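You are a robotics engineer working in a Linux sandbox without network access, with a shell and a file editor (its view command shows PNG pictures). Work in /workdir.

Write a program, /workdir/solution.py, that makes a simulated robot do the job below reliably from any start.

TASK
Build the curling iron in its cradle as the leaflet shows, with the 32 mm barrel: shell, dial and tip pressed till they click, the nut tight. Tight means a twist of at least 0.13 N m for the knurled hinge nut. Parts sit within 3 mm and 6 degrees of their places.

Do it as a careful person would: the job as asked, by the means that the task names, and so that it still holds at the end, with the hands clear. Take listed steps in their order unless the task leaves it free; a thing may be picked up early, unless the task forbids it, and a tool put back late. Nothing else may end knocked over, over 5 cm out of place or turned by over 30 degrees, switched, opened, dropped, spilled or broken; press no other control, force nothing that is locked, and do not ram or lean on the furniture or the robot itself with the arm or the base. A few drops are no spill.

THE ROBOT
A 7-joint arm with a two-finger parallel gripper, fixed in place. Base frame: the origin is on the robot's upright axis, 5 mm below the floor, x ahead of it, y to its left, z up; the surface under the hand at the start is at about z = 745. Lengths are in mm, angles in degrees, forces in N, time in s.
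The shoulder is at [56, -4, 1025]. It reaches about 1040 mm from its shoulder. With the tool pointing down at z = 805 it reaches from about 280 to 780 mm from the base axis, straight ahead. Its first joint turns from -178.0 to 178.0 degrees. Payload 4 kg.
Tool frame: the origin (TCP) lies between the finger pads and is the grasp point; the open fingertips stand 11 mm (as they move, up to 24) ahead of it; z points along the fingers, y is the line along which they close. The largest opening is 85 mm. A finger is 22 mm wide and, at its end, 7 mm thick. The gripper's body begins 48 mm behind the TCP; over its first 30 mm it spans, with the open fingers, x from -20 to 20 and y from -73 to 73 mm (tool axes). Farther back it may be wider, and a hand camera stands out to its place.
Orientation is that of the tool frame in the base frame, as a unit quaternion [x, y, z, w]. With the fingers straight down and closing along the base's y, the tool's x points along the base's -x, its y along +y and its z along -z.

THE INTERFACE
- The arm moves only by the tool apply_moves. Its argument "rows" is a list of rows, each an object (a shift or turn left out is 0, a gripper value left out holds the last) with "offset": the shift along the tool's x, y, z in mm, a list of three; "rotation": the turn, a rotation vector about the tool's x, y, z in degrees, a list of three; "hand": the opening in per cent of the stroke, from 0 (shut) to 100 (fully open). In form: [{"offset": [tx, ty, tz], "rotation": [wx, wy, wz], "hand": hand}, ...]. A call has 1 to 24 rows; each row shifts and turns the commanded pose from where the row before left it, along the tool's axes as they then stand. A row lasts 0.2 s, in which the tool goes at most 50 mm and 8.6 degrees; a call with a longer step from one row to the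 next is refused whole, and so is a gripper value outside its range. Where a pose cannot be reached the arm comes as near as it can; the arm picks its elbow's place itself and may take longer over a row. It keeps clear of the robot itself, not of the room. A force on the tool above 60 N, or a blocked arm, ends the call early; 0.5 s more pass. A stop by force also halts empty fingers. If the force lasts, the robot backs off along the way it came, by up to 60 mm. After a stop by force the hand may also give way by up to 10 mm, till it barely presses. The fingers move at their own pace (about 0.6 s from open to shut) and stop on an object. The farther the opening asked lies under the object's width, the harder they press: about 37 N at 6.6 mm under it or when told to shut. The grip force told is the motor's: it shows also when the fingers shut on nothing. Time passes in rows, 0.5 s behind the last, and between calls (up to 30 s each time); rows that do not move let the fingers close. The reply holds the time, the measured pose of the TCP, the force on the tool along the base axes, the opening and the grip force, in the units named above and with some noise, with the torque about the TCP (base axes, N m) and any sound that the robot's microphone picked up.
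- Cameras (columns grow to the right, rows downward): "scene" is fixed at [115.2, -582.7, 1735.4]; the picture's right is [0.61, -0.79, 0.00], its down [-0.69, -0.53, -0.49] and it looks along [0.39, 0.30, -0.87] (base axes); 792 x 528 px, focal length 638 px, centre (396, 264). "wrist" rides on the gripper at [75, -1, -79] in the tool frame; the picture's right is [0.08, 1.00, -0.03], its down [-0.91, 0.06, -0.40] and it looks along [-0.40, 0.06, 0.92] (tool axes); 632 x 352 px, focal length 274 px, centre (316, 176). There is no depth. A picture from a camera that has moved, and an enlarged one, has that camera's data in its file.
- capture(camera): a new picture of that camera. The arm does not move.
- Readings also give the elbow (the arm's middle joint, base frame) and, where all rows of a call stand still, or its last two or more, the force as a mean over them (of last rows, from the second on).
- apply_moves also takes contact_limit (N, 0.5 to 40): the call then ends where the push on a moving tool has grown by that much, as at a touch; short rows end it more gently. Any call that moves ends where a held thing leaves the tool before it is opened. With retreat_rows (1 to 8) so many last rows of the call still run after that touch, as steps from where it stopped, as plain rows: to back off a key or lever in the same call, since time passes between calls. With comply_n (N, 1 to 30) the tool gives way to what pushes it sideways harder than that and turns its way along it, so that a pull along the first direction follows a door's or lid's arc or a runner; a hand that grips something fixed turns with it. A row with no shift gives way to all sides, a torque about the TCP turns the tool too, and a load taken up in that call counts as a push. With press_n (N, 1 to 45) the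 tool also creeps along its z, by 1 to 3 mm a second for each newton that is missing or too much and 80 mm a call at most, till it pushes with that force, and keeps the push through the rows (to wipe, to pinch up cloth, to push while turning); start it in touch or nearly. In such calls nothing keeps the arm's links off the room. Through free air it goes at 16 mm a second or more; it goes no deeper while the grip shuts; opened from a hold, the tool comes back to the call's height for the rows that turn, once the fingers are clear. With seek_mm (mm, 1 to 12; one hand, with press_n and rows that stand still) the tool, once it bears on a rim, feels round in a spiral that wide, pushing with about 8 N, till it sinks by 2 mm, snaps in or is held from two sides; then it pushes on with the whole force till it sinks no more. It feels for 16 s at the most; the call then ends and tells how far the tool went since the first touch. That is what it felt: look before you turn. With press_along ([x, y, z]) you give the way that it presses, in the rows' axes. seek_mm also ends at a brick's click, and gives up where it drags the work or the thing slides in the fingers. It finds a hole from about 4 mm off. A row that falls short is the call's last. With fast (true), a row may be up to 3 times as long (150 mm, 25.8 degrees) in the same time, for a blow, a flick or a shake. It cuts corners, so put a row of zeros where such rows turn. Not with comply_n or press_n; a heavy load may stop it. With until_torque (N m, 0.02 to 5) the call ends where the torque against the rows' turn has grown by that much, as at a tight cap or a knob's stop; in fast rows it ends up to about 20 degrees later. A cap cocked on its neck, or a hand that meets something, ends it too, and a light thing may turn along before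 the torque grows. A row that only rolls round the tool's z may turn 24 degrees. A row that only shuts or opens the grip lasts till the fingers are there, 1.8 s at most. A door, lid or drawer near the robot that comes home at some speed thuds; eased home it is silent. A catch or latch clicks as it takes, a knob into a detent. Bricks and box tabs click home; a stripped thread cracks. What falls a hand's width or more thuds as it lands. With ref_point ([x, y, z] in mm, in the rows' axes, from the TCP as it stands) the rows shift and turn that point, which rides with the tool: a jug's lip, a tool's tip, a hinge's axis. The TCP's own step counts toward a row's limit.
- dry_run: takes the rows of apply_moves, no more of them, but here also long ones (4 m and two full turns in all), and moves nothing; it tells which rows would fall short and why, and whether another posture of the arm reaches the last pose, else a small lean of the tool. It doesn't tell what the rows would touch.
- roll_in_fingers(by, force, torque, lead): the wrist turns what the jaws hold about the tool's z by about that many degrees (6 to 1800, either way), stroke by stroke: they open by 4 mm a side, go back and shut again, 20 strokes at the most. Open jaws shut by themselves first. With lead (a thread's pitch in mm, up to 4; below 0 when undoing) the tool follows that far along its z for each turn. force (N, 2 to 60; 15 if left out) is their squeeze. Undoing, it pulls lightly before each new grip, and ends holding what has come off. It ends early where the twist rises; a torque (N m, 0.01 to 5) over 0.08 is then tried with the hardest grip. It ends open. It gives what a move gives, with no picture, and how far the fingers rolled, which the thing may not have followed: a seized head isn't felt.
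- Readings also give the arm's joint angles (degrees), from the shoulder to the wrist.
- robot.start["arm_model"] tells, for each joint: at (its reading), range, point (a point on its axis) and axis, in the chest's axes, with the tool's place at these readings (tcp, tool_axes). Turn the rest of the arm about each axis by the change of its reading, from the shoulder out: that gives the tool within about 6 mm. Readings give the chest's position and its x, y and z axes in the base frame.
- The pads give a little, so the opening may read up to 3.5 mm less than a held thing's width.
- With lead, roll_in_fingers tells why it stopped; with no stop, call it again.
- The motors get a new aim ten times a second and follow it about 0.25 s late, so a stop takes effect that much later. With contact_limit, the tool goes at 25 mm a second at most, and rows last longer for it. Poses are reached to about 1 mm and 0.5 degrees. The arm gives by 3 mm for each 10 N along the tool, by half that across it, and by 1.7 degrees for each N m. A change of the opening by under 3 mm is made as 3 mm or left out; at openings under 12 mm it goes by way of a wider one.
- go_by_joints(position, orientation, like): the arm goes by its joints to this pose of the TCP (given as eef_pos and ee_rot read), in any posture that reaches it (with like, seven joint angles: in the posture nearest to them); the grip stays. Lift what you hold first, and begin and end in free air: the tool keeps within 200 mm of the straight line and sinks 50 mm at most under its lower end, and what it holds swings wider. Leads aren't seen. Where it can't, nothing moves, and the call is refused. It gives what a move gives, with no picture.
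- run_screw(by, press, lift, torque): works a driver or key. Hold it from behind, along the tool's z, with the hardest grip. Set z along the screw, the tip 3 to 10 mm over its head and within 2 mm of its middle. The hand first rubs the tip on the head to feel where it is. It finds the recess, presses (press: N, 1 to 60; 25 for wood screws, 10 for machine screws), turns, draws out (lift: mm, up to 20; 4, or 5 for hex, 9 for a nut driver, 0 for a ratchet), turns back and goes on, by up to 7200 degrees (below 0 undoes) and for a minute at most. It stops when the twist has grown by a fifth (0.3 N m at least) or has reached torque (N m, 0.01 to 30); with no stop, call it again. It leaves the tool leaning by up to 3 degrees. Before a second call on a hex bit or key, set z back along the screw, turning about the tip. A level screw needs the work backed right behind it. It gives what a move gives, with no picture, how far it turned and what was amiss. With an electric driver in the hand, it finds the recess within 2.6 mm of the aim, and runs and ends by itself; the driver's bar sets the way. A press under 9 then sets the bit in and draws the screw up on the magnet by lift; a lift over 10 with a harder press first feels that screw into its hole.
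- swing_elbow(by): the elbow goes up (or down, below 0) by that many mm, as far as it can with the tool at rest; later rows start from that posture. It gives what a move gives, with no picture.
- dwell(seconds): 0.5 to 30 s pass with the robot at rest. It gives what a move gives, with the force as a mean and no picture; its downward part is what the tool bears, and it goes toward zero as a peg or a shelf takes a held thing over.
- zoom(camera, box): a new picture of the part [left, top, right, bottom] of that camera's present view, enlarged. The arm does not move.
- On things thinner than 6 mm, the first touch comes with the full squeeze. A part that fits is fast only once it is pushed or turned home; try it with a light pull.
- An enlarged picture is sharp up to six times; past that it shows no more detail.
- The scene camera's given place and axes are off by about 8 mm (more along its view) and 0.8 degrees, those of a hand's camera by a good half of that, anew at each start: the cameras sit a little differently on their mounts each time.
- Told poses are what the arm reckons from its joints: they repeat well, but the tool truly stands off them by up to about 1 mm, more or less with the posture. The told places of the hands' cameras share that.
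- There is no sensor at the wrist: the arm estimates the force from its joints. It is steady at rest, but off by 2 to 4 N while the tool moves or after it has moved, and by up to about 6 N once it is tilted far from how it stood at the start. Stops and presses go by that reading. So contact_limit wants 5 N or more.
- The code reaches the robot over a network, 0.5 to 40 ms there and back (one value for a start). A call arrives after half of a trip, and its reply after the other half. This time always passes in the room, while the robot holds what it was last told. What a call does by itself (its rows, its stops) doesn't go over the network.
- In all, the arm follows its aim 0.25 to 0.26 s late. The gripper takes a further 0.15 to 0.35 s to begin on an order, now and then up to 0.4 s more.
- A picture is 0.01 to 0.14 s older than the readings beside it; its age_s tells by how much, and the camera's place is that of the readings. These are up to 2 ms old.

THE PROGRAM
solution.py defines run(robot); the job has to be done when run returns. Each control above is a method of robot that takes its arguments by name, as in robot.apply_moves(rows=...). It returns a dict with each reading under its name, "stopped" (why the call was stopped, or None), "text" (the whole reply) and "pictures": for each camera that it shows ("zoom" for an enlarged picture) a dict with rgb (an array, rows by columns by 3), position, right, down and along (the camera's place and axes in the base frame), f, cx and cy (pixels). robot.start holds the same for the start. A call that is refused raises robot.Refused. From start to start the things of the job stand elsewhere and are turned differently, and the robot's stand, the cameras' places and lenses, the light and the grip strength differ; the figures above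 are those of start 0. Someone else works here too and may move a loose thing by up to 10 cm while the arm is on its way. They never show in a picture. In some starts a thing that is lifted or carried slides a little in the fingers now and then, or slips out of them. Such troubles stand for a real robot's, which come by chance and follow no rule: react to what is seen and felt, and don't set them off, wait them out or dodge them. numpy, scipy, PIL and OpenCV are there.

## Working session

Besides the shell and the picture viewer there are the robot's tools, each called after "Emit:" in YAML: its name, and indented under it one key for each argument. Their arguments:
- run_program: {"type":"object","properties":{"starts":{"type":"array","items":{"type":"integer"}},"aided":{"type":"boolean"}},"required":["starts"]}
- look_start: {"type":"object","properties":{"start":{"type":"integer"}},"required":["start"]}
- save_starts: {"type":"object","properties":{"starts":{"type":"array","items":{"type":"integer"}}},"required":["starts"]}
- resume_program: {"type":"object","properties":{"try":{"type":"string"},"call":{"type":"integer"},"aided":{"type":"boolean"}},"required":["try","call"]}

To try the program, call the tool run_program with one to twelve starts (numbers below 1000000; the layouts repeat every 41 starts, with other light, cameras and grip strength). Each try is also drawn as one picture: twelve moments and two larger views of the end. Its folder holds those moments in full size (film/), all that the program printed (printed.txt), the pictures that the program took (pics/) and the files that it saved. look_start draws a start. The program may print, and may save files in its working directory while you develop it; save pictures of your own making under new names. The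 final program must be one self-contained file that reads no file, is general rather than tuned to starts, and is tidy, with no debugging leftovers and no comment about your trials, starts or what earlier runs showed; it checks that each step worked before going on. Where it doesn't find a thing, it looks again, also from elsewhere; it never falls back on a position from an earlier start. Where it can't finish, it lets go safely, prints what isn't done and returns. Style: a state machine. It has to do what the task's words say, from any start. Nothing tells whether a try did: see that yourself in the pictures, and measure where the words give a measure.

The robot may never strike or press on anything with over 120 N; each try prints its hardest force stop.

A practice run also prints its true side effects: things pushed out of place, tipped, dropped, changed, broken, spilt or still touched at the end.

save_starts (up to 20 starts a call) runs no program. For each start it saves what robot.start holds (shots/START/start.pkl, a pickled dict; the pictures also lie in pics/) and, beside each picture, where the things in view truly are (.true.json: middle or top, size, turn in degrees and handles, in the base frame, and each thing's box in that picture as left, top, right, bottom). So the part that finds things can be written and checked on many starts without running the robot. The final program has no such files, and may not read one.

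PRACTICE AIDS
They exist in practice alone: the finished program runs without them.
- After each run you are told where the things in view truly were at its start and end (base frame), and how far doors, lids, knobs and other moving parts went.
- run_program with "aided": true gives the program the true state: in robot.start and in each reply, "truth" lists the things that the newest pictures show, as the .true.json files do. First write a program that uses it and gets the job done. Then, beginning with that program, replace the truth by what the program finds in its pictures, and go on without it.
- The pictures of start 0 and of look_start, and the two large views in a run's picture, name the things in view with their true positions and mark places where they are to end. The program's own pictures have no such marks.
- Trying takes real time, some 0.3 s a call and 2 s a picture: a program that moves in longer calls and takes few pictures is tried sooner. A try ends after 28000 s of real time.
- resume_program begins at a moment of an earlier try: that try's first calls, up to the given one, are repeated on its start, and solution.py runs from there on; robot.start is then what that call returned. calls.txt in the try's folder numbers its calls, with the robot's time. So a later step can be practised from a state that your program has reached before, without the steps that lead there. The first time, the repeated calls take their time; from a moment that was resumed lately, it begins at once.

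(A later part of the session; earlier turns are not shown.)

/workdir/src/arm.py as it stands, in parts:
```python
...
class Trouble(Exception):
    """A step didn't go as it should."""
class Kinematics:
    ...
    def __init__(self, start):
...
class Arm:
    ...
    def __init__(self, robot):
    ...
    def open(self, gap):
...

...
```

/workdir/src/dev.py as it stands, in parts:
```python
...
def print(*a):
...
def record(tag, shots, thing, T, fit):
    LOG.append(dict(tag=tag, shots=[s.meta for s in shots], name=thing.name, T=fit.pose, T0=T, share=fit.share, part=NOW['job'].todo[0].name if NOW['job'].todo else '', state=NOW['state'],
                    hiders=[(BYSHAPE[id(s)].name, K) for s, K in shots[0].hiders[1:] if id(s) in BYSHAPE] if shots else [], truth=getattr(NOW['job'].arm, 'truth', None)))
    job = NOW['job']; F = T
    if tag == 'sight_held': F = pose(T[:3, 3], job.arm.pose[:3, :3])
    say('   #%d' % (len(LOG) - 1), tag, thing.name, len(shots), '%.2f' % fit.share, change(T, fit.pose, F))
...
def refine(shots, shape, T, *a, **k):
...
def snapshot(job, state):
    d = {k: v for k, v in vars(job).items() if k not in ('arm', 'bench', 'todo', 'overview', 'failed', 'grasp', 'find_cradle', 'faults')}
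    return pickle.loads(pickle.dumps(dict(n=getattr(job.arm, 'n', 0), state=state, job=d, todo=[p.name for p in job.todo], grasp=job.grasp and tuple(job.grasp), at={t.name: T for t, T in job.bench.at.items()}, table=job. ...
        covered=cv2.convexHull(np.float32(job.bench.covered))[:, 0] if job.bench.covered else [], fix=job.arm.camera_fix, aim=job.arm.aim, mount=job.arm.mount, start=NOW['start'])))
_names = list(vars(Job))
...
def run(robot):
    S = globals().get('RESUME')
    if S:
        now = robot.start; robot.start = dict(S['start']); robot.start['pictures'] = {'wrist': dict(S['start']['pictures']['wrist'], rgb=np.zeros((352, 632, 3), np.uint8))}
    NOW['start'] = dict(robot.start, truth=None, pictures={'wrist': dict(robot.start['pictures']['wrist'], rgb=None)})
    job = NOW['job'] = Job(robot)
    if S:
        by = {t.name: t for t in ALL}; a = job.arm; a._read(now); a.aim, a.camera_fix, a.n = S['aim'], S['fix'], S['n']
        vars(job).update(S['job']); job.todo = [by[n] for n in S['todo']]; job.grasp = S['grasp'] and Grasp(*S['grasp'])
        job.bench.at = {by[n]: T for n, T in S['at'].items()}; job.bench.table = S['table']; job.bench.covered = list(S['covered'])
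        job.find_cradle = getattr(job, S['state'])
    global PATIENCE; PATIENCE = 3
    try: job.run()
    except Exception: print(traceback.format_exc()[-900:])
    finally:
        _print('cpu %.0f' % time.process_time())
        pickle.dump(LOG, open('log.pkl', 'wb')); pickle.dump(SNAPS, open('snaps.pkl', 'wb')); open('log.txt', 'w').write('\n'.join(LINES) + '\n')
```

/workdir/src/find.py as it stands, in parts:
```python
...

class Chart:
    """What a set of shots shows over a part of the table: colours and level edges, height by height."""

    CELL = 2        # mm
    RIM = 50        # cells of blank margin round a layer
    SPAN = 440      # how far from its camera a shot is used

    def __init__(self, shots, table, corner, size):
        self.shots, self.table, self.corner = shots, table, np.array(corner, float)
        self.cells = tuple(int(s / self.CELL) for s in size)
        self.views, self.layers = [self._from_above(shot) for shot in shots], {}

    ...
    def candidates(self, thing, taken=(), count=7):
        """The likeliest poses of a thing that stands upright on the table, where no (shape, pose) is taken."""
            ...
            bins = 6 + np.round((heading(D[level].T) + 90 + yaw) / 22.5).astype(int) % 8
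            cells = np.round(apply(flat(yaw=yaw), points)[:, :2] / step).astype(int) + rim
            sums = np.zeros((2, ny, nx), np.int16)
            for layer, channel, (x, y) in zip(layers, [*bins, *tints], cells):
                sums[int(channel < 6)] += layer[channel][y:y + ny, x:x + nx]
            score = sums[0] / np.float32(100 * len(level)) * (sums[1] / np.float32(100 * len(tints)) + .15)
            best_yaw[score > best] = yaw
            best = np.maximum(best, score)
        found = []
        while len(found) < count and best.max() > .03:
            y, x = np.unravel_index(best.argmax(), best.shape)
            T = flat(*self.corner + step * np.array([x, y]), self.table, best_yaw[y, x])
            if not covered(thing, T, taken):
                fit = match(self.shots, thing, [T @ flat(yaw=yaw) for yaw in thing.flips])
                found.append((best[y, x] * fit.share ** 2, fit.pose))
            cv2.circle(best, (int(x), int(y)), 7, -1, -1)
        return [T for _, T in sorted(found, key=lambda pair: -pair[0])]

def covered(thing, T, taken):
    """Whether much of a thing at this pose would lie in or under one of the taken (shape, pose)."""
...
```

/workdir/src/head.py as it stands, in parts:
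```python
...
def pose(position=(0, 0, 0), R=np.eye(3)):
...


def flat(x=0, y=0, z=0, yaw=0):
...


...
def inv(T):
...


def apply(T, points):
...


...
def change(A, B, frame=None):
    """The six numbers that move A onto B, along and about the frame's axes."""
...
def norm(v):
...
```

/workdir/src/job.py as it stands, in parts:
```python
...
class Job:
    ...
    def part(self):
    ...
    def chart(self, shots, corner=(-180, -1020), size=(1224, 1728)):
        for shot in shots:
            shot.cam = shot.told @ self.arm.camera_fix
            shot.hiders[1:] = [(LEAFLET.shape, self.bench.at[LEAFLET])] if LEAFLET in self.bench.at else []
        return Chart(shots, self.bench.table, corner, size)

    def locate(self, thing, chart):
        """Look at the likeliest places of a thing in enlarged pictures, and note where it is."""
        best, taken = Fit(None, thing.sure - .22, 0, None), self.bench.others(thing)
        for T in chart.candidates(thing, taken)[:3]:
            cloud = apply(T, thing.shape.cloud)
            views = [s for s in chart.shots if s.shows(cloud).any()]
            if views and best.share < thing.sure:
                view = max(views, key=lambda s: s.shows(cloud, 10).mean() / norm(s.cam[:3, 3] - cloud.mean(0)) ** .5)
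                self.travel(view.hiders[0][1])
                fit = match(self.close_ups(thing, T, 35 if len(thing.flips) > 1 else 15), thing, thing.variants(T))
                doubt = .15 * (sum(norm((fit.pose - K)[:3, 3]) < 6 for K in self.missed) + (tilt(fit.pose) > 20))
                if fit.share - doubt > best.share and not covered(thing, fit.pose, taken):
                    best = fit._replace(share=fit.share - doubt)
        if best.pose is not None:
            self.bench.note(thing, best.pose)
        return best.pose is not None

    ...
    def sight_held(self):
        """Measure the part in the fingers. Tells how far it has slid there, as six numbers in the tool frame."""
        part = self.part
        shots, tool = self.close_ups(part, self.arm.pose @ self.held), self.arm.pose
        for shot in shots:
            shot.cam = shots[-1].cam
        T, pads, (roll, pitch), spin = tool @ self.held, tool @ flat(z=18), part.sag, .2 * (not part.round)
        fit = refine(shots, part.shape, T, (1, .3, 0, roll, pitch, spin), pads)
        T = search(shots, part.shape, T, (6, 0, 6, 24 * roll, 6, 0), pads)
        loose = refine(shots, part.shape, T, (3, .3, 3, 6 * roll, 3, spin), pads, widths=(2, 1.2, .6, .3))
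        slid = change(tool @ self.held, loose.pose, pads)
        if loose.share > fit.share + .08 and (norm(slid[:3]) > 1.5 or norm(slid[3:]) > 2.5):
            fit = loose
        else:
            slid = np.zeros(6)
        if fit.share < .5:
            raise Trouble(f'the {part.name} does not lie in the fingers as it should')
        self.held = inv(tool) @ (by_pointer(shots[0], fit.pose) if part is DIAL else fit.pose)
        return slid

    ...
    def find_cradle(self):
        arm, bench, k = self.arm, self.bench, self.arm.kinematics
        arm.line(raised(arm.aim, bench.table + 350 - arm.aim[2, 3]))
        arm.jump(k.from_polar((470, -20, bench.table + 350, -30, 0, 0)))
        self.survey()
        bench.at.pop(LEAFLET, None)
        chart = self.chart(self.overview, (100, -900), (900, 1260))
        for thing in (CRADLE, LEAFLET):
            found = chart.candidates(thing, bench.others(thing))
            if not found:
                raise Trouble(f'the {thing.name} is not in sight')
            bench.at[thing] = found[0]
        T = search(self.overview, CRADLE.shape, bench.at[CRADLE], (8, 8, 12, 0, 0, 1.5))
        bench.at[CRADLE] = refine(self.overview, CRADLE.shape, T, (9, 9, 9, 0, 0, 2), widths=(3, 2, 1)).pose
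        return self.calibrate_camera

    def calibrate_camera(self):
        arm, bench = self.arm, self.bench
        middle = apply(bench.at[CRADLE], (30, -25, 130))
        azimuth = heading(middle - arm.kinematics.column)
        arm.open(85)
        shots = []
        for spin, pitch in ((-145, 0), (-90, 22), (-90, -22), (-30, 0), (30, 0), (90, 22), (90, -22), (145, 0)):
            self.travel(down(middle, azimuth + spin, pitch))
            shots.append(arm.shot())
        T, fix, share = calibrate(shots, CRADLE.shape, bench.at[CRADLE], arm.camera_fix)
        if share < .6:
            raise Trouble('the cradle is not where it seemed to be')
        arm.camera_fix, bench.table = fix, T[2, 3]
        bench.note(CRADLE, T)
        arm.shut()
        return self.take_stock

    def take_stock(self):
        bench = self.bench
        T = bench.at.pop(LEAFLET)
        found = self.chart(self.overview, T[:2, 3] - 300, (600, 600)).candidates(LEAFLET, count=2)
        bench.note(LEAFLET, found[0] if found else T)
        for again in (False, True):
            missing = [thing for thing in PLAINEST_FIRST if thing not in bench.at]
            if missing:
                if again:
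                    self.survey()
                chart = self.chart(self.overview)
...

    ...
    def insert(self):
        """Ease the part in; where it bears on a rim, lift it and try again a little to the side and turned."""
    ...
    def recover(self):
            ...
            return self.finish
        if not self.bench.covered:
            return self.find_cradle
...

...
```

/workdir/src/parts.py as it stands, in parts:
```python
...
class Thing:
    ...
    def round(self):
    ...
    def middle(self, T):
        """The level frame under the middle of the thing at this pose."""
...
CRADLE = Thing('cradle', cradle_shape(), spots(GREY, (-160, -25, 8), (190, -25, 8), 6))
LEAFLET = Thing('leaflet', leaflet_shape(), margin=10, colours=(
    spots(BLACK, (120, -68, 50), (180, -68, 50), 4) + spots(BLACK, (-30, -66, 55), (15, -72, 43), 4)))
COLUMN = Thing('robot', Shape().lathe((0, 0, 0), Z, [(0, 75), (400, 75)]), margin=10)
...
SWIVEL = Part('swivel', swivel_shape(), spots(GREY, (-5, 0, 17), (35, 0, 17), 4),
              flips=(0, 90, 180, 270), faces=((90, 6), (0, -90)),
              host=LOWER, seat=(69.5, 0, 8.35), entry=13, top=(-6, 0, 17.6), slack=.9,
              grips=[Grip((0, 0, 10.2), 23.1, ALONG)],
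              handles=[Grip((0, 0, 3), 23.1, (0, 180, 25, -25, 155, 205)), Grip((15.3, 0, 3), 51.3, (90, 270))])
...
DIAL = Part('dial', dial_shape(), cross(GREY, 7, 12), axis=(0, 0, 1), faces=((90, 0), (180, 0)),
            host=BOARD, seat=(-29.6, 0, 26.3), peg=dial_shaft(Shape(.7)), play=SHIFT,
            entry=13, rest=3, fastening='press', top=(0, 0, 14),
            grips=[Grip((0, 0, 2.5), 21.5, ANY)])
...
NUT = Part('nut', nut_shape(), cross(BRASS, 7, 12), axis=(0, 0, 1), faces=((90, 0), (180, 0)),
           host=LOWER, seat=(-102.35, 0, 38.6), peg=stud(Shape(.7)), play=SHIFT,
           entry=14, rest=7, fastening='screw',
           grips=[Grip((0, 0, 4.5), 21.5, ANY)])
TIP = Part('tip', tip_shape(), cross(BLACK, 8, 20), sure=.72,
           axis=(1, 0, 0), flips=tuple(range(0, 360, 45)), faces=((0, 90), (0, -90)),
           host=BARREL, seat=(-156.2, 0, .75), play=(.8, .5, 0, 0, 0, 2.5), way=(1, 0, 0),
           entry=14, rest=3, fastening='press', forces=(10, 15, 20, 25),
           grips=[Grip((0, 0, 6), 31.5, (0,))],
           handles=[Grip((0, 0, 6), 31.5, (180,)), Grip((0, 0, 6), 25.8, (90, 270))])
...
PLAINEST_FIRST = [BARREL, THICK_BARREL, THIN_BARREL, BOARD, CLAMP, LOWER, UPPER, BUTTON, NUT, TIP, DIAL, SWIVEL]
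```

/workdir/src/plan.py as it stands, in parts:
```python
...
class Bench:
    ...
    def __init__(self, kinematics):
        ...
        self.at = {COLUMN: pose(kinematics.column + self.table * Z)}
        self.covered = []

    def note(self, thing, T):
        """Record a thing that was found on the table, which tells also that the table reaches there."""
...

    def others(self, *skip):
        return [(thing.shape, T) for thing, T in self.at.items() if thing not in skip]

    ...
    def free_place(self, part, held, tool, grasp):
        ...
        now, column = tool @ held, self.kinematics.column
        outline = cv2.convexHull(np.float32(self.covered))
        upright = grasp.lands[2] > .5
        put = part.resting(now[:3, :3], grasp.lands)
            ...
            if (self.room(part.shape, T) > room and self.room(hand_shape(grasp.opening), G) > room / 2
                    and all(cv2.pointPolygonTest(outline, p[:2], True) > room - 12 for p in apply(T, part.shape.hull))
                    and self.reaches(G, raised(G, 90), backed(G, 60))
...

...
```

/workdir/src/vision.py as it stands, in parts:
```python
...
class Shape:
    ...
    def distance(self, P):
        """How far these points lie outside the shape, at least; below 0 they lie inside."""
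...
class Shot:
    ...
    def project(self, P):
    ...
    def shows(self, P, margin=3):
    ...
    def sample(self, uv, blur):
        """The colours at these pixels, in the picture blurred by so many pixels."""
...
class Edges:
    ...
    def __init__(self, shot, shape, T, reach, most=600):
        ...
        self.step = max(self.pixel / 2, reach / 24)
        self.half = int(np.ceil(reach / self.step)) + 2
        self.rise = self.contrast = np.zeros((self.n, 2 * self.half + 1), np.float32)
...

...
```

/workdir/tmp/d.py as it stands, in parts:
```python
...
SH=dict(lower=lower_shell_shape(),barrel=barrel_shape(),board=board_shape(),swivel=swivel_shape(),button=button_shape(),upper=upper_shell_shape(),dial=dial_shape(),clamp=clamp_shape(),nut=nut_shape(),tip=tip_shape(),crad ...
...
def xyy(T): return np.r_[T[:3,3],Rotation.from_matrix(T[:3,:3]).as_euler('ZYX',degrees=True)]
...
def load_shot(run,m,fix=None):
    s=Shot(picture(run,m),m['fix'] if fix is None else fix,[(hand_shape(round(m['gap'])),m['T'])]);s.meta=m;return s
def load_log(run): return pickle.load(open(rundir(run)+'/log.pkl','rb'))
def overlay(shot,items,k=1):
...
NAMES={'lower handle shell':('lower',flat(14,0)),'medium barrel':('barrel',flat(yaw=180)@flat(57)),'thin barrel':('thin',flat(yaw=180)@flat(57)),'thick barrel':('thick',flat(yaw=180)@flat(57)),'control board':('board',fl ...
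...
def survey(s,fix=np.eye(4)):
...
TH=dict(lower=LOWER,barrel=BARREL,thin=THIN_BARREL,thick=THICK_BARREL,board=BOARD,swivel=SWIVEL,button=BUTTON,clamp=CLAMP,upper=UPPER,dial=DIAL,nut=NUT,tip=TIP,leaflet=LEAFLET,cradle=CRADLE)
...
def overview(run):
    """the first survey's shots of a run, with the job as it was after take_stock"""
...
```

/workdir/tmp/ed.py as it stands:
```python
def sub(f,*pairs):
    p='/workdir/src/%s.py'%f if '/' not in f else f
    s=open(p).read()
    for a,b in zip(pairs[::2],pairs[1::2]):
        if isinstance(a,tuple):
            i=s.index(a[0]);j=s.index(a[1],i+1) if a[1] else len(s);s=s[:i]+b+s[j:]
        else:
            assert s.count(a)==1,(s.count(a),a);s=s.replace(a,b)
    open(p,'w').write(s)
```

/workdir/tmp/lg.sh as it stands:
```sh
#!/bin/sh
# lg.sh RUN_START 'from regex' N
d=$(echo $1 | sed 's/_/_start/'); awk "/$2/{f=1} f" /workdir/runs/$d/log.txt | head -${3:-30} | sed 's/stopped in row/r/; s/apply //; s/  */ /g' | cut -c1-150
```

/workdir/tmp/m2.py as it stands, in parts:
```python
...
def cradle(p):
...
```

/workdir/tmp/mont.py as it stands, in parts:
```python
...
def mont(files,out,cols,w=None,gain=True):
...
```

View /workdir/tmp/a.png

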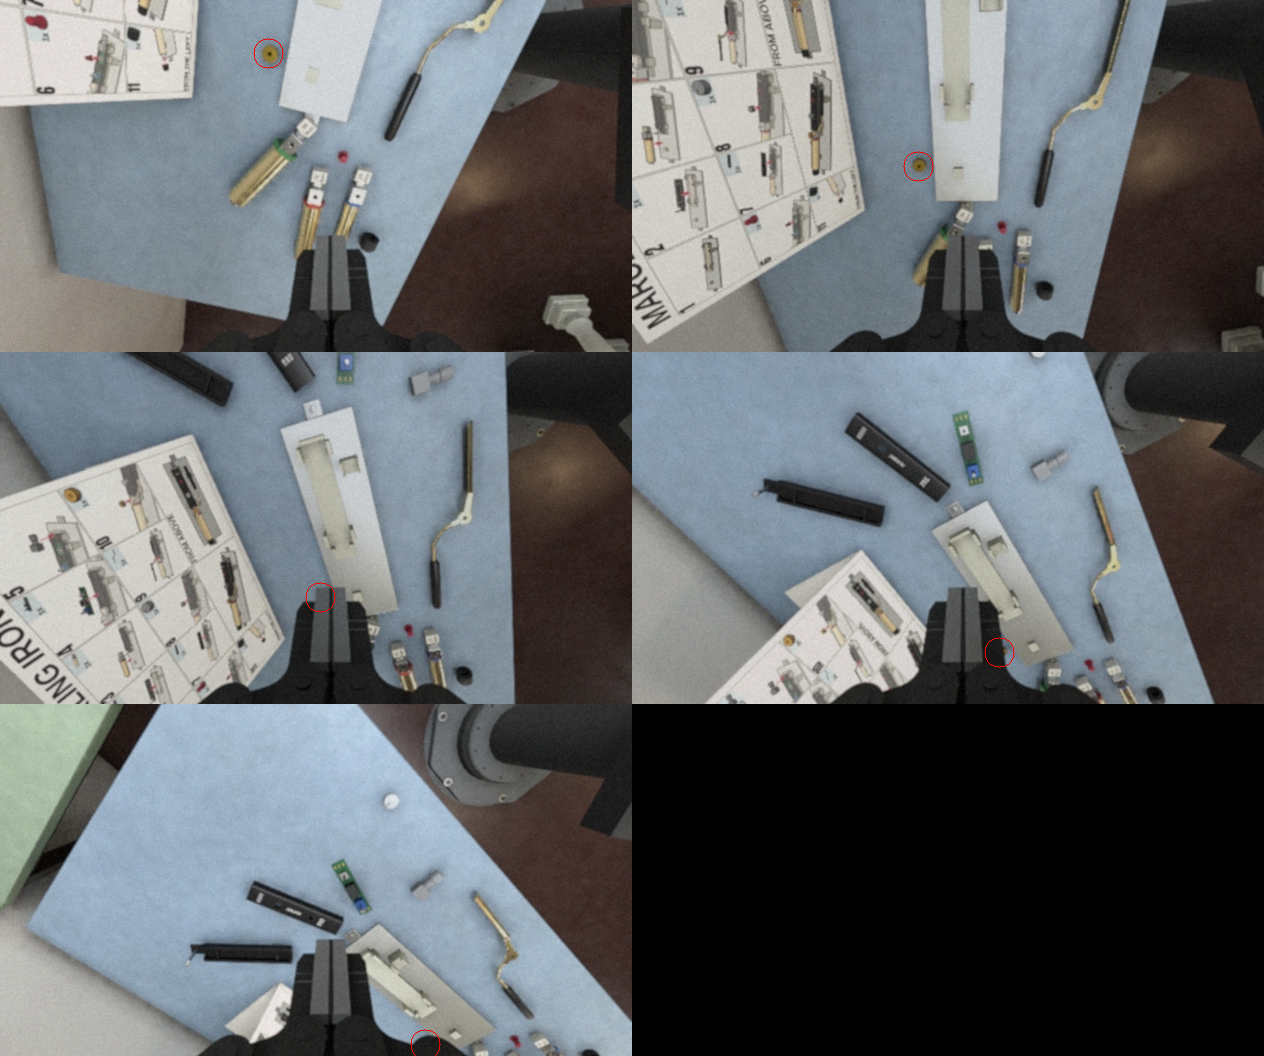

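```bash
cd /workdir && cat > tmp/q35.py <<'EOF'
exec(open('/workdir/tmp/d.py').read())
j=overview('052_138');c=j.chart(j.overview);b=j.bench
for t in PLAINEST_FIRST: print(t.name,xyy(b.at[t])[[0,1,3]].round(),xyy(j.true[t])[[0,1,3]].round() if t in j.true else '',covered(NUT,j.true[NUT],[(t.shape,b.at[t])]))
print([covered(NUT,j.true[NUT],[(t.shape,b.at[t])]) for t in (CRADLE,LEAFLET,COLUMN)])
_m=match
def match(s,t,P):
    f=_m(s,t,P);print(P[0][:2,3],f.pose[:2,3],f.share,f.count);return f
c.candidates(NUT,b.others(NUT,TIP,DIAL,SWIVEL))
EOF
python3 tmp/q35.py
```

```text
32 mm barrel [ 671.  -34. -122.] [ 672.  -34. -121.] False
38 mm barrel [ 670. -130. -155.] [ 668. -124. -161.] False
25 mm barrel [ 606.  -10. -125.] [ 606.  -10. -125.] False
board [ 316. -489. -141.] [ 317. -489. -141.] False
clamp [ 384. -192.   51.] [ 385. -192.   51.] False
lower shell [ 484. -655.  100.] [ 485. -656.   99.] False
upper shell [ 372. -579. -105.] [ 372. -579. -105.] False
button [608. -75.  -0.] [609. -74.  27.] False
nut [-110. -694.   -0.] [ 654. -256.  159.] False
tip [ 618.   96. -129.] [619.  97. 164.] False
dial [ 164. -464.    0.] [ 165. -465.  140.] False
swivel [ 297. -380.  149.] [ 298. -379.  149.] False
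[False, False, False]
[ 654. -256.] [ 653.07 -256.17] 0.11439114391143912 271
[-140. -614.] [-138.89 -614.95] 0.5655172413793104 145
[ 164. -464.] [ 163.52 -464.06] 0.6636155606407322 437
[-118. -678.] [-118.01 -674.2 ] 0.5902777777777778 144
[-110. -696.] [-110.35 -694.41] 0.6041666666666666 144
[ -54. -646.] [ -57.01 -645.14] 0.4375 288
[ -92. -606.] [ -90.38 -604.83] 0.5096153846153846 208
```

```bash
cd /workdir && tmp/lg.sh 052_136 'INSERT upper' 32 | tail -27 | cut -c1-90; cat > tmp/q36.py <<'EOF'
exec(open('/workdir/tmp/d.py').read())
TN={TH[v[0]].name:k for k,v in NAMES.items()}
R={}
for d in sorted(glob.glob('runs/04[45]*')+glob.glob('runs/05[02]*')+glob.glob('runs/03[2-8]*')):
    if not os.path.exists(d+'/log.pkl'): continue
    run=os.path.basename(d).replace('_start','_')
    L=[e for e in load_log(run) if e['tag']=='sight_held']
    for a,b in zip(L,L[1:]):
        if a['shots'] and a['shots'][0]['n']==b['shots'][0]['n'] and a['state']!='lay':
            t=[t for t in a['truth'] or [] if t['name']==TN[a['name']]]
            tool=a['shots'][-1]['T'];s=change(a['T0'],b['T'],tool@flat(z=18))
            R.setdefault(a['name'],[]).append((round(b['share']-a['share'],2),t[0]['tilt'] if t else None,*s[[0,2,3,4]].round(1),run))
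for n,v in R.items():
    v.sort(key=lambda r:-r[0]);print(n,len(v))
    for r in v:
        if .04<=r[0]<.2 and not(n=='nut' and r[-1]<'05'): print('   ',*r)
EOF
python3 tmp/q36.py
```

```text
 458 6 err [-0.35 0.61 9.21] rot [0.2 0.6 0. ] F [1.0, -1.0, 1.1] gap 36.0 r 7 
 465 6 err [ 0.31 -0.05 9.31] rot [ 0. 0.5 -0.3] F [-2.4, -1.6, 0.4] gap 36.0 r 6 
 472 6 err [ 0.55 -0.77 9.81] rot [0.2 0.3 0. ] F [0.0, -0.6, 0.9] gap 36.0 r 6 
 479 6 err [-0.61 -0.18 9.21] rot [-0.1 0.5 0.5] F [0.9, -1.2, 1.5] gap 36.0 r 7 
 486 6 err [-0.75 -0.77 9.11] rot [0.1 0.6 0.3] F [0.7, -1.5, 0.4] gap 36.0 r 7 
 491 6 err [0.77 0.72 9.41] rot [-0.2 0.6 0. ] F [-0.7, 0.0, -0.2] gap 36.0 r 7 
 498 6 err [ 0.88 -0.39 9.11] rot [-0.1 0.6 0.4] F [1.6, -0.8, 0.6] gap 36.0 r 6 
 504 6 err [-1.48 0.19 9.11] rot [-0.2 0.5 -0.3] F [-1.4, -1.0, 0.9] gap 36.0 r 6 
 509 6 err [-0.2 1.2 9.61] rot [-0.5 0.3 0. ] F [-3.4, -1.5, 1.1] gap 36.0 r 6 
 513 6 err [-0.29 -1.2 9.11] rot [-0.2 0.6 0.3] F [0.5, -1.1, 1.0] gap 36.0 r 7 
 518 6 err [-1.61 -0.2 9.21] rot [ 0.3 0.5 -0.3] F [1.7, -0.8, 0.2] gap 36.0 r 7 
 523 6 err [1.37 0.77 9.41] rot [0. 0.3 0.2] F [0.1, -1.6, 1.1] gap 36.0 r 6 
 530 6 err [ 0.57 -0.57 9.11] rot [-0.1 0.6 0.4] F [1.0, -1.4, 0.7] gap 36.0 r 6 
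 533 6 err [1.52 0.06 9.11] rot [-0.1 0.6 -0.3] F [0.2, -1.1, 1.3] gap 36.0 r 6 
 539 6 err [-1.08 -1.04 9.21] rot [ 0.2 0.4 -0.3] F [0.7, -0.1, 2.0] gap 36.0 r 6 
 543 6 err [-0.96 0.45 9.21] rot [-0.1 0.4 0.2] F [0.1, 0.6, 0.6] gap 36.0 r 7 
 550 6 err [0.69 1.03 9.61] rot [-0.2 0.2 0. ] F [-2.9, -1.0, 0.2] gap 36.0 r 6 
 555 6 err [-1.26 0.48 9.61] rot [ 0.5 0.1 -0. ] F [-2.8, -2.0, 0.8] gap 36.0 r 7 
 560 6 err [-1.22 0.97 9.51] rot [0.2 0.3 0.2] F [0.0, -1.4, 0.4] gap 36.0 r 7 
 567 6 err [-0.09 -1.32 9.71] rot [-0. -0. -0.4] F [0.7, 0.5, 1.0] gap 36.0 r 8 
!! insert: the upper shell does not go in
569 t667 cpu50 RECOVER upper shell 
570 t668 cpu50 SET_DOWN upper shell 
 573 7 F [0.7, -0.6, 1.1] gap 36.0 r 8 
575 t678 cpu51 INSPECT upper shell 
 #85 sight_cradle cradle 1 0.95 [-0.31 0.37 -0.32 0. 0. 0.01]
 #86 sight_built board 2 0.38 [ 0.43 0.43 -0.16 1.18 1.45 -0.11]
lower shell 120
    0.06 1 0.2 1.5 0.0 1.1 034_17
32 mm barrel 124
board 120
    0.14 3 -0.0 2.7 -0.0 3.2 034_11
    0.12 1 0.0 2.0 0.0 1.4 035_50
    0.1 2 -0.2 2.1 -0.0 1.9 045_20
    0.08 2 0.2 1.3 -0.0 2.3 052_138
swivel 118
    0.13 1 -0.7 -0.2 0.0 -2.3 035_49
    0.13 4 0.3 0.4 0.0 -3.6 035_56
    0.12 1 -1.4 0.6 0.0 1.5 050_135
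    0.1 1 -0.9 0.7 0.0 -1.1 050_127
    0.09 0 -0.8 -0.3 -0.0 -1.5 034_15
    0.09 1 -0.1 0.0 0.0 -2.4 035_50
    0.09 1 -1.2 0.4 0.0 1.5 035_53
    0.09 0 -0.2 0.5 0.0 -1.1 045_21
    0.08 1 -0.6 0.3 -0.0 -2.3 033_7
    0.07 0 -1.2 0.2 -0.0 1.4 032_19
    0.07 1 -0.1 -0.1 0.0 1.7 033_6
    0.07 0 -0.8 0.7 -0.0 -1.9 034_18
    0.07 0 -0.3 0.2 0.0 1.1 034_6
    0.07 1 -0.7 0.9 0.0 -1.2 035_43
    0.07 0 -0.6 -0.2 0.0 -2.3 044_91
    0.07 1 -0.7 0.7 -0.0 -1.7 050_134
    0.06 0 -0.9 0.6 0.0 1.1 033_0
    0.06 1 -0.4 -0.0 0.0 -1.4 033_1
    0.06 0 -0.4 0.6 0.0 -1.5 033_11
    0.05 1 -0.6 0.2 -0.0 -1.9 033_5
    0.05 1 -1.0 0.6 -0.0 -2.6 034_8
    0.05 1 -0.3 -0.2 0.0 -1.8 035_44
    0.05 0 0.3 0.4 0.0 -1.9 035_56
    0.05 0 0.1 0.3 -0.0 -2.2 050_126
    0.05 1 -0.8 0.4 -0.0 1.9 050_129
    0.05 0 0.2 -0.0 0.0 -1.5 050_131
    0.05 1 -0.3 -0.0 0.0 -1.2 052_141
    0.05 0 -0.3 0.3 0.0 0.9 052_164
    0.04 1 -0.1 -0.1 -0.0 -1.1 033_10
    0.04 1 0.3 -1.0 0.0 -1.3 035_49
    0.04 1 -1.8 0.2 0.0 1.1 044_101
    0.04 1 -0.8 0.1 -0.0 -1.7 045_20
    0.04 1 -0.4 0.1 -0.0 -1.9 045_23
    0.04 1 -0.9 0.7 0.0 -1.8 045_24
    0.04 0 -0.6 0.5 0.0 -3.0 045_25
    0.04 1 -0.3 0.2 -0.0 -1.9 050_23
    0.04 0 0.6 -0.0 -0.0 -1.7 052_126
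    0.04 0 -1.0 0.6 -0.0 -1.7 052_138
    0.04 1 -0.9 0.8 -0.0 -1.4 052_171
button 118
    0.08 0 1.0 -1.2 0.0 -1.9 052_138
    0.07 0 -1.4 1.3 0.0 3.5 033_7
    0.07 0 -1.5 0.5 0.0 2.6 044_92
    0.06 0 -2.4 2.1 0.0 4.3 034_8
    0.05 0 -2.0 2.1 0.0 6.3 033_6
    0.05 0 -1.8 0.9 -0.0 3.5 035_44
    0.05 0 0.9 -2.4 0.0 -2.2 044_91
    0.04 0 -2.5 1.7 -0.0 5.8 044_101
    0.04 0 -1.4 0.7 0.0 3.0 045_20
    0.04 0 -1.8 1.4 0.0 4.0 045_25
upper shell 131
    0.19 0 0.1 2.0 -0.0 0.0 044_82
    0.15 2 -0.3 -1.2 0.0 2.2 052_136
    0.14 1 0.0 -1.0 -0.0 -0.2 033_10
    0.14 0 -0.1 1.6 -0.0 -0.4 034_18
    0.13 0 0.3 -1.4 -0.0 0.3 050_125
    0.12 1 0.2 5.5 0.0 0.4 034_11
    0.08 0 0.4 -0.5 -0.0 0.5 050_131
    0.07 0 0.1 -1.2 0.0 0.1 035_44
    0.07 0 -0.7 -1.0 -0.0 -0.0 044_91
    0.06 0 0.2 -1.3 0.0 -0.1 044_92
    0.06 0 0.1 -1.1 -0.0 0.1 052_138
    0.05 0 0.7 -0.9 -0.0 0.6 032_19
    0.05 0 0.3 -0.7 -0.0 0.6 035_56
    0.05 0 0.2 -0.9 0.0 0.1 044_91
    0.05 0 0.0 -0.5 0.0 -0.1 045_21
    0.04 1 0.3 -0.5 0.0 0.5 050_131
dial 120
    0.12 0 -4.4 -2.8 -0.0 -5.0 033_11
    0.06 0 -0.9 1.0 -0.0 -1.3 045_21
    0.06 0 -2.0 1.3 -0.0 3.2 050_127
    0.05 0 -0.8 0.7 -0.0 3.4 034_17
    0.05 0 -1.0 1.2 0.0 3.5 035_43
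    0.05 0 -0.9 1.2 -0.0 3.6 052_171
    0.04 0 -0.9 1.0 0.0 4.1 033_1
    0.04 0 -0.8 1.4 -0.0 3.5 033_6
    0.04 0 -1.0 1.0 0.0 3.9 034_16
    0.04 0 -0.8 0.8 0.0 3.6 034_18
    0.04 0 -1.4 1.4 0.0 3.2 035_43
clamp 114
    0.15 5 0.7 0.0 5.2 0.6 044_87
    0.05 0 -0.5 1.5 -1.5 0.1 034_17
    0.04 0 -0.3 0.6 -2.0 -0.4 044_83
    0.04 0 0.1 0.2 -1.4 -0.0 050_129
    0.04 0 -0.1 0.9 -1.7 -0.1 052_141
nut 109
tip 101
    0.19 95 0.1 -0.6 0.0 5.2 032_19
    0.1 92 0.6 -0.9 -0.0 1.7 045_20
    0.07 90 0.7 -1.2 0.0 -0.7 044_91
    0.06 90 -0.4 -1.3 0.0 -0.7 044_91
    0.06 90 0.2 -2.1 -0.0 -0.7 045_25
    0.04 90 0.2 -0.8 -0.0 0.0 034_15
    0.04 90 0.2 -0.8 -0.0 -0.3 052_139
```

```bash
cd /workdir && nproc && cat > tmp/q37.py <<'EOF'
exec(open('/workdir/tmp/d.py').read())
def table_outline(shots, cradle):
    x, y = np.meshgrid(np.arange(-400, 1200, 10.), np.arange(-1200, 900, 10.))
    ground = np.c_[x.ravel(), y.ravel(), np.full(x.size, cradle[2, 3])]
    total, weight = np.zeros((x.size, 3)), np.zeros((x.size, 1))
    for shot in shots:
        w = (shot.shows(ground) * (400 / norm(ground - shot.cam[:3, 3])) ** 4)[:, None]
        total += w * shot.sample(shot.project(ground.reshape(*x.shape, 3)), 2).reshape(-1, 3)
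        weight += w
    r, g, b = np.log(total / (weight + 1e-6) + 12).T
    tint = np.c_[r - g, b - g, g / 5]
    near = abs(CRADLE.shape.distance(apply(inv(cradle), ground)) - 40) < 30
    alike = norm(tint - np.median(tint[near], 0)) < .11
    bare = cv2.morphologyEx(np.uint8(alike.reshape(x.shape)), cv2.MORPH_OPEN, np.ones((4, 4)))
    return cv2.convexHull(np.float32(ground[bare.ravel() > 0, :2])), (total/(weight+1e-6)).reshape(*x.shape,3),bare
ims=[]
for d in sorted(glob.glob('runs/04[45]*')+glob.glob('runs/05[02]*')):
    run=os.path.basename(d).replace('_start','_');j=overview(run)
    for s in j.overview: s.cam=s.told@j.arm.camera_fix;s.hiders+=[(LEAFLET.shape,j.bench.at[LEAFLET])]
    H,im,bare=table_outline(j.overview,j.bench.at[CRADLE]);im=np.ascontiguousarray(np.uint8(im[...,::-1]));im[bare>0,2]//=2
    cv2.polylines(im,[np.int32((H-(-400,-1200))/10)],True,(0,0,255));ims.append(im)
mont(ims,'tmp/a.png',8,gain=False)
EOF
python3 tmp/q37.py
```

```text
2
```

View /workdir/tmp/a.png

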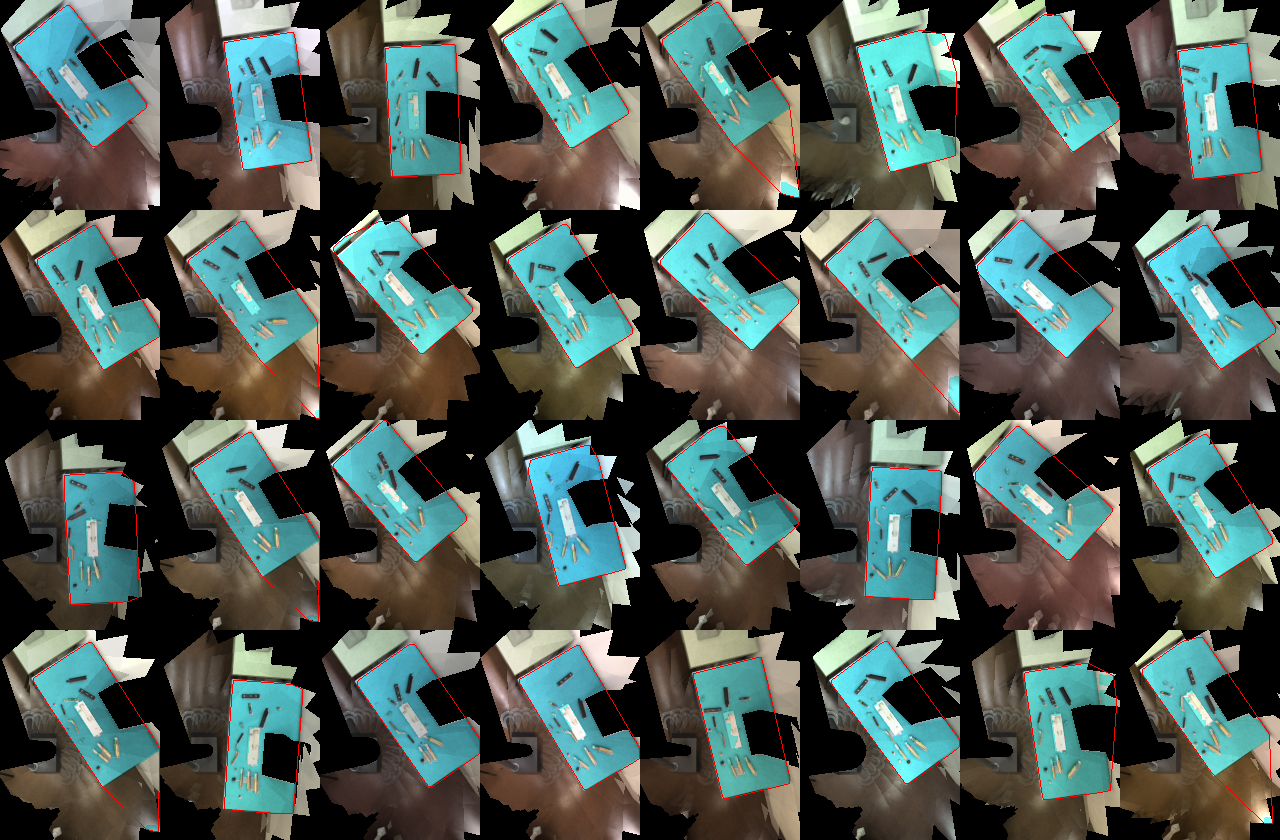

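```bash
cd /workdir && cat > tmp/e15.py <<'EOF'
import sys; sys.path.insert(0,'/workdir/tmp')
from ed import sub
sub('vision','''        self.half = int(np.ceil(reach / self.step)) + 2''','''        self.half = int(np.ceil(max(reach, 5 * self.pixel) / self.step)) + 2''')
sub('find',
'''class Chart:''','''def table_outline(shots, cradle):
    """The outline of the table's top: of the largest patch that has the colour seen round the cradle."""
    x, y = np.meshgrid(np.arange(-400, 1200, 10.), np.arange(-1200, 900, 10.))
    ground = np.c_[x.ravel(), y.ravel(), np.full(x.size, cradle[2, 3])]
    weights = np.array([shot.shows(ground) / norm(ground - shot.cam[:3, 3]) ** 4 for shot in shots])[..., None]
    seen = np.array([shot.sample(shot.project(ground.reshape(*x.shape, 3)), 2).reshape(-1, 3) for shot in shots])
    r, g, b = np.log((weights * seen).sum(0) / (weights.sum(0) + 1e-20) + 12).T
    tint = np.c_[r - g, b - g, g / 5]
    near = abs(CRADLE.shape.distance(apply(inv(cradle), ground)) - 40) < 30
    alike = np.uint8(norm(tint - np.median(tint[near], 0)) < .11).reshape(x.shape)
    patches = cv2.connectedComponents(cv2.morphologyEx(alike, cv2.MORPH_OPEN, np.ones((3, 3))))[1].ravel()
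    return cv2.convexHull(np.float32(ground[patches == np.bincount(patches[patches > 0]).argmax(), :2]))


class Chart:''',
'''    def __init__(self, shots, table, corner, size):
        self.shots, self.table, self.corner = shots, table, np.array(corner, float)''',
'''    def __init__(self, shots, table, outline, corner, size):
        self.shots, self.table, self.outline, self.corner = shots, table, outline, np.array(corner, float)''',
'''        found = []
        while len''','''        if self.outline is not None:
            best *= cv2.dilate(cv2.fillConvexPoly(0 * best, np.int32((self.outline - self.corner) / step), 1), np.ones((11, 11)))
        found = []
        while len''')
sub('plan',
('''        self.covered = []
''','''    def others('''),'''        self.outline = None

''',
'''        outline = cv2.convexHull(np.float32(self.covered))
''','',
'''cv2.pointPolygonTest(outline, p[:2], True) > room - 12''','''cv2.pointPolygonTest(self.outline, p[:2], True) > room + 15''')
sub('job',
'''self.bench.table, corner, size)''','''self.bench.table, self.bench.outline, corner, size)''',
'''            self.bench.note(thing, best.pose)
        return best.pose is not None''','''            self.bench.at[thing] = best.pose
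        return best.share > thing.sure''',
'''        """Look at the likeliest places of a thing in enlarged pictures, and note where it is."""''',
'''        """Look at the likeliest places of a thing in enlarged pictures, and note the best. Tells whether it is sure."""''',
'''        arm.camera_fix, bench.table = fix, T[2, 3]
        bench.note(CRADLE, T)
''','''        arm.camera_fix, bench.table, bench.at[CRADLE] = fix, T[2, 3], T
''',
'''        bench.note(LEAFLET, found[0] if found else T)
''','''        bench.at[LEAFLET] = found[0] if found else T
        bench.outline = table_outline(self.overview, bench.at[CRADLE])
''',
'''            self.survey()
            if not self.locate(self.part, self.chart(self.overview)):
                raise Trouble(f'the {self.part.name} is not in sight')
''','''            self.survey()
            self.locate(self.part, self.chart(self.overview))
        if self.part not in self.bench.at:
            raise Trouble(f'the {self.part.name} is not in sight')
''',
'''        if not self.bench.covered:''','''        if self.bench.outline is None:''',
'''        slid = change(tool @ self.held, loose.pose, pads)
        if loose.share > fit.share + .08 and (norm(slid[:3]) > 1.5 or norm(slid[3:]) > 2.5):
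            fit = loose
        else:
            slid = np.zeros(6)
''','''        slid = np.zeros(6)
        if loose.share > fit.share + .08:
            fit, slid = loose, change(tool @ self.held, loose.pose, pads)
''')
sub('dev',"covered=cv2.convexHull(np.float32(job.bench.covered))[:, 0] if job.bench.covered else []","outline=job.bench.outline",
"job.bench.covered = list(S['covered'])","job.bench.outline = S['outline'] if 'outline' in S else cv2.convexHull(np.float32(np.vstack([np.array(S['covered']) + d for d in ((50, 0), (-50, 0), (0, 50), (0, -50))])))")
EOF
python3 tmp/e15.py; cat > tmp/q38.py <<'EOF'
exec(open('/workdir/tmp/d.py').read())
# offline: rank of the true place among the chart candidates; share of close-ups
from multiprocessing import Pool
def one(run):
    j=overview(run);b=j.bench;j.chart(j.overview[:1]);
    for s in j.overview: s.cam=s.told@j.arm.camera_fix
    b.outline=table_outline(j.overview,b.at[CRADLE]);c=j.chart(j.overview);at=dict(b.at);out=[]
    for t in PLAINEST_FIRST: b.at.pop(t,None)
    for t in PLAINEST_FIRST:
        T=j.true.get(t,at.get(t));C=c.candidates(t,b.others(t))
        r=[i for i,K in enumerate(C) if norm((t.middle(K)-t.middle(T))[:2,3])<(25 if t is SWIVEL else 12)]
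        out.append(str(r[0]) if r else 'X');b.at[t]=T
    return run+' '+''.join(out)
runs=[os.path.basename(d).replace('_start','_') for g in sys.argv[1:] for d in sorted(glob.glob('runs/'+g))]
cv2.setNumThreads(1)
print([t.name for t in PLAINEST_FIRST]);print(*Pool(2).map(one,runs),sep='; ')
EOF
time OMP_NUM_THREADS=1 OPENBLAS_NUM_THREADS=1 python3 tmp/q38.py '04[45]*' '05[02]*'
```

```text
['32 mm barrel', '38 mm barrel', '25 mm barrel', 'board', 'clamp', 'lower shell', 'upper shell', 'button', 'nut', 'tip', 'dial', 'swivel']
044_101 000000000000; 044_82 000000000000; 044_83 000000000000; 044_87 000000000000; 044_89 000000000000; 044_91 000000000000; 044_92 000000000000; 044_96 000000000000; 045_20 000000000000; 045_21 000000000000; 045_22 00000000X000; 045_23 000000000000; 045_24 000000000000; 045_25 000000000000; 045_26 000000000000; 045_27 000000000000; 050_125 000000000000; 050_126 000000000000; 050_127 000000000000; 050_129 000000000000; 050_131 000000000000; 050_134 000000000000; 050_135 000000000000; 050_23 000000000000; 052_126 000000000000; 052_136 000000000000; 052_138 000000000000; 052_139 000000000000; 052_140 000000000000; 052_141 000000000000; 052_164 000000000000; 052_171 000000000000
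real	4m30.178s
user	8m54.115s
sys	0m1.026s
```

```bash
cd /workdir && grep -n 'locate nut\|TAKE nut' runs/045_start22/log.txt; cat > tmp/q39.py <<'EOF'
exec(open('/workdir/tmp/d.py').read())
j=overview('045_22');b=j.bench;j.chart(j.overview[:1])
for s in j.overview: s.cam=s.told@j.arm.camera_fix
O=table_outline(j.overview,b.at[CRADLE]);print(j.true[NUT][:3,3],b.at[NUT][:3,3],cv2.pointPolygonTest(O,j.true[NUT][:2,3],True), xyy(b.at[LEAFLET]))
TN={TH[v[0]].name:k for k,v in NAMES.items()}
R={}
for d in sorted(glob.glob('runs/05[02]*')):
    run=os.path.basename(d).replace('_start','_')
    for i,e in enumerate(load_log(run)):
        if e['tag'] in('locate','sight_cradle') and e['shots'] and (e['tag']=='locate' or i%5==0):
            S=[load_shot(run,m) for m in e['shots']]
            for s in S: s.hiders+=[(BY[n].shape,K) for n,K in e['hiders']]
            f=refine(S,SH[e['name']],e['T'],(1,1,.2,0,0,.1),widths=(.6,.3));ok=True
            if e['tag']=='locate':
                t=[t for t in e['truth'] or [] if t['name']==TN[e['name']]]
                ok=bool(t) and norm((flat(*t[0]['centre'][:2],0,t[0]['yaw'])@NAMES[t[0]['name']][1]-e['T'])[:2,3])<4
            R.setdefault((e['tag'],e['name'],bool(ok)),[]).append((e['share'],f.share,norm((f.pose-e['T'])[:3,3])))
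for k,v in sorted(R.items()):
    v=np.array(v);print(k,len(v),'old',np.percentile(v[:,0],[0,50,100]),'new',np.percentile(v[:,1],[0,50,100]),'moved %.2f'%v[:,2].max())
EOF
python3 tmp/q39.py
```

```text
14:   #9 locate nut 1 0.09 [-7.71 -4.09 10.5  65.14 75.37 75.37]
15:   #10 locate nut 1 0.03 [-2.1   2.17 -0.    0.   -0.   -0.  ]
16:   #11 locate nut 1 0.03 [ 7.25  0.97 -0.   -0.    0.    0.  ]
20:   #15 locate nut 1 0.91 [ 0.2  -0.05 -0.    0.   -0.   -0.  ]
245:674 t827 cpu53 TAKE nut polar [464.  10. 763. -10.   0.  -0.] final True opening 36 width 21.5
[516.    82.   735.05] [516.12  83.36 735.05] 34.09511459128598 [ 621.96 -572.07  735.16 -140.69    0.      0.  ]
('locate', '25 mm barrel', False) 2 old [0.36 0.44 0.51] new [0.36 0.43 0.51] moved 0.03
('locate', '25 mm barrel', True) 16 old [0.69 0.93 0.98] new [0.75 0.93 0.98] moved 0.18
('locate', '32 mm barrel', True) 16 old [0.87 0.95 0.98] new [0.87 0.96 0.99] moved 0.20
('locate', '38 mm barrel', False) 16 old [0.84 0.98 0.99] new [0.85 0.98 0.99] moved 0.22
('locate', 'board', True) 17 old [0.95 0.97 0.99] new [0.95 0.97 0.99] moved 0.07
('locate', 'button', True) 17 old [0.91 0.97 1.  ] new [0.89 0.97 1.  ] moved 0.02
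('locate', 'clamp', False) 3 old [0.39 0.4  0.49] new [0.38 0.4  0.49] moved 0.10
('locate', 'clamp', True) 17 old [0.77 0.9  0.94] new [0.79 0.91 0.94] moved 0.19
('locate', 'dial', True) 16 old [0.83 0.97 1.  ] new [0.83 0.97 1.  ] moved 0.02
('locate', 'lower shell', True) 17 old [0.82 0.97 0.99] new [0.83 0.97 0.99] moved 0.46
('locate', 'nut', False) 11 old [0.24 0.64 0.86] new [0.24 0.62 0.87] moved 0.23
('locate', 'nut', True) 15 old [0.92 0.99 1.  ] new [0.92 0.99 1.  ] moved 0.03
('locate', 'swivel', False) 1 old [0.63 0.63 0.63] new [0.66 0.66 0.66] moved 0.01
('locate', 'swivel', True) 17 old [0.76 0.89 0.98] new [0.76 0.89 0.98] moved 0.04
('locate', 'tip', True) 16 old [0.91 0.97 1.  ] new [0.9  0.97 1.  ] moved 0.07
('locate', 'upper shell', False) 2 old [0.54 0.59 0.64] new [0.54 0.59 0.64] moved 0.15
('locate', 'upper shell', True) 18 old [0.72 0.99 1.  ] new [0.72 0.99 1.  ] moved 0.22
('sight_cradle', 'cradle', True) 80 old [0.86 0.98 1.  ] new [0.87 0.99 1.  ] moved 0.13
```

```bash
cd /workdir && cat > tmp/q35.py <<'EOF'
exec(open('/workdir/tmp/d.py').read())
j=overview('045_22');b=j.bench;j.chart(j.overview[:1]);b.outline=table_outline(j.overview,b.at[CRADLE]);c=j.chart(j.overview)
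print([t.name for t in b.at if covered(NUT,j.true[NUT],[(t.shape,b.at[t])])])
_m=match
def match(s,t,P):
    f=_m(s,t,P);print(P[0][:2,3],f.pose[:2,3],f.share,f.count);return f
c.candidates(NUT,b.others(NUT,TIP,DIAL,SWIVEL))
P=apply(j.true[NUT],[[0,0,14]]);ims=[]
for s in j.overview:
    uv=s.project(P)[0]
    if s.shows(P)[0]:
        print(uv,s.sample(s.project(P+(6,0,0))[None],.5));ims.append(cv2.resize(cv2.getRectSubPix(s.rgb[...,::-1].copy(),(80,80),tuple(uv)),None,fx=3,fy=3))
mont(ims,'tmp/a.png',5,gain=False)
EOF
python3 tmp/q35.py
```

```text
['nut']
[848.  46.] [848.66  43.42] 0.2585034013605442 294
[760. 120.] [760.23 119.63] 0.24774774774774774 444
[674. 192.] [674.92 192.51] 0.25524475524475526 286
[466.  92.] [467.13  90.33] 0.32167832167832167 429
[500. 128.] [499.4 128.5] 0.20604395604395603 364
[872.  22.] [872.13  23.61] 0.29010989010989013 455
[512. 144.] [512.19 146.78] 0.28306264501160094 431
[370.46  61.75] [[[234.19 219.1  206.59]]]
[374.14 147.95] [[[244.44 228.51 212.1 ]]]
[397.02 212.49] [[[232.62 212.08 154.11]]]
[431.89 257.16] [[[189.05 138.27  62.35]]]
[477.06 284.25] [[[110.43  78.63  36.26]]]
[524.73 300.19] [[[89.97 64.83 30.93]]]
[580.8  302.07] [[[129.78  97.42  56.89]]]
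```

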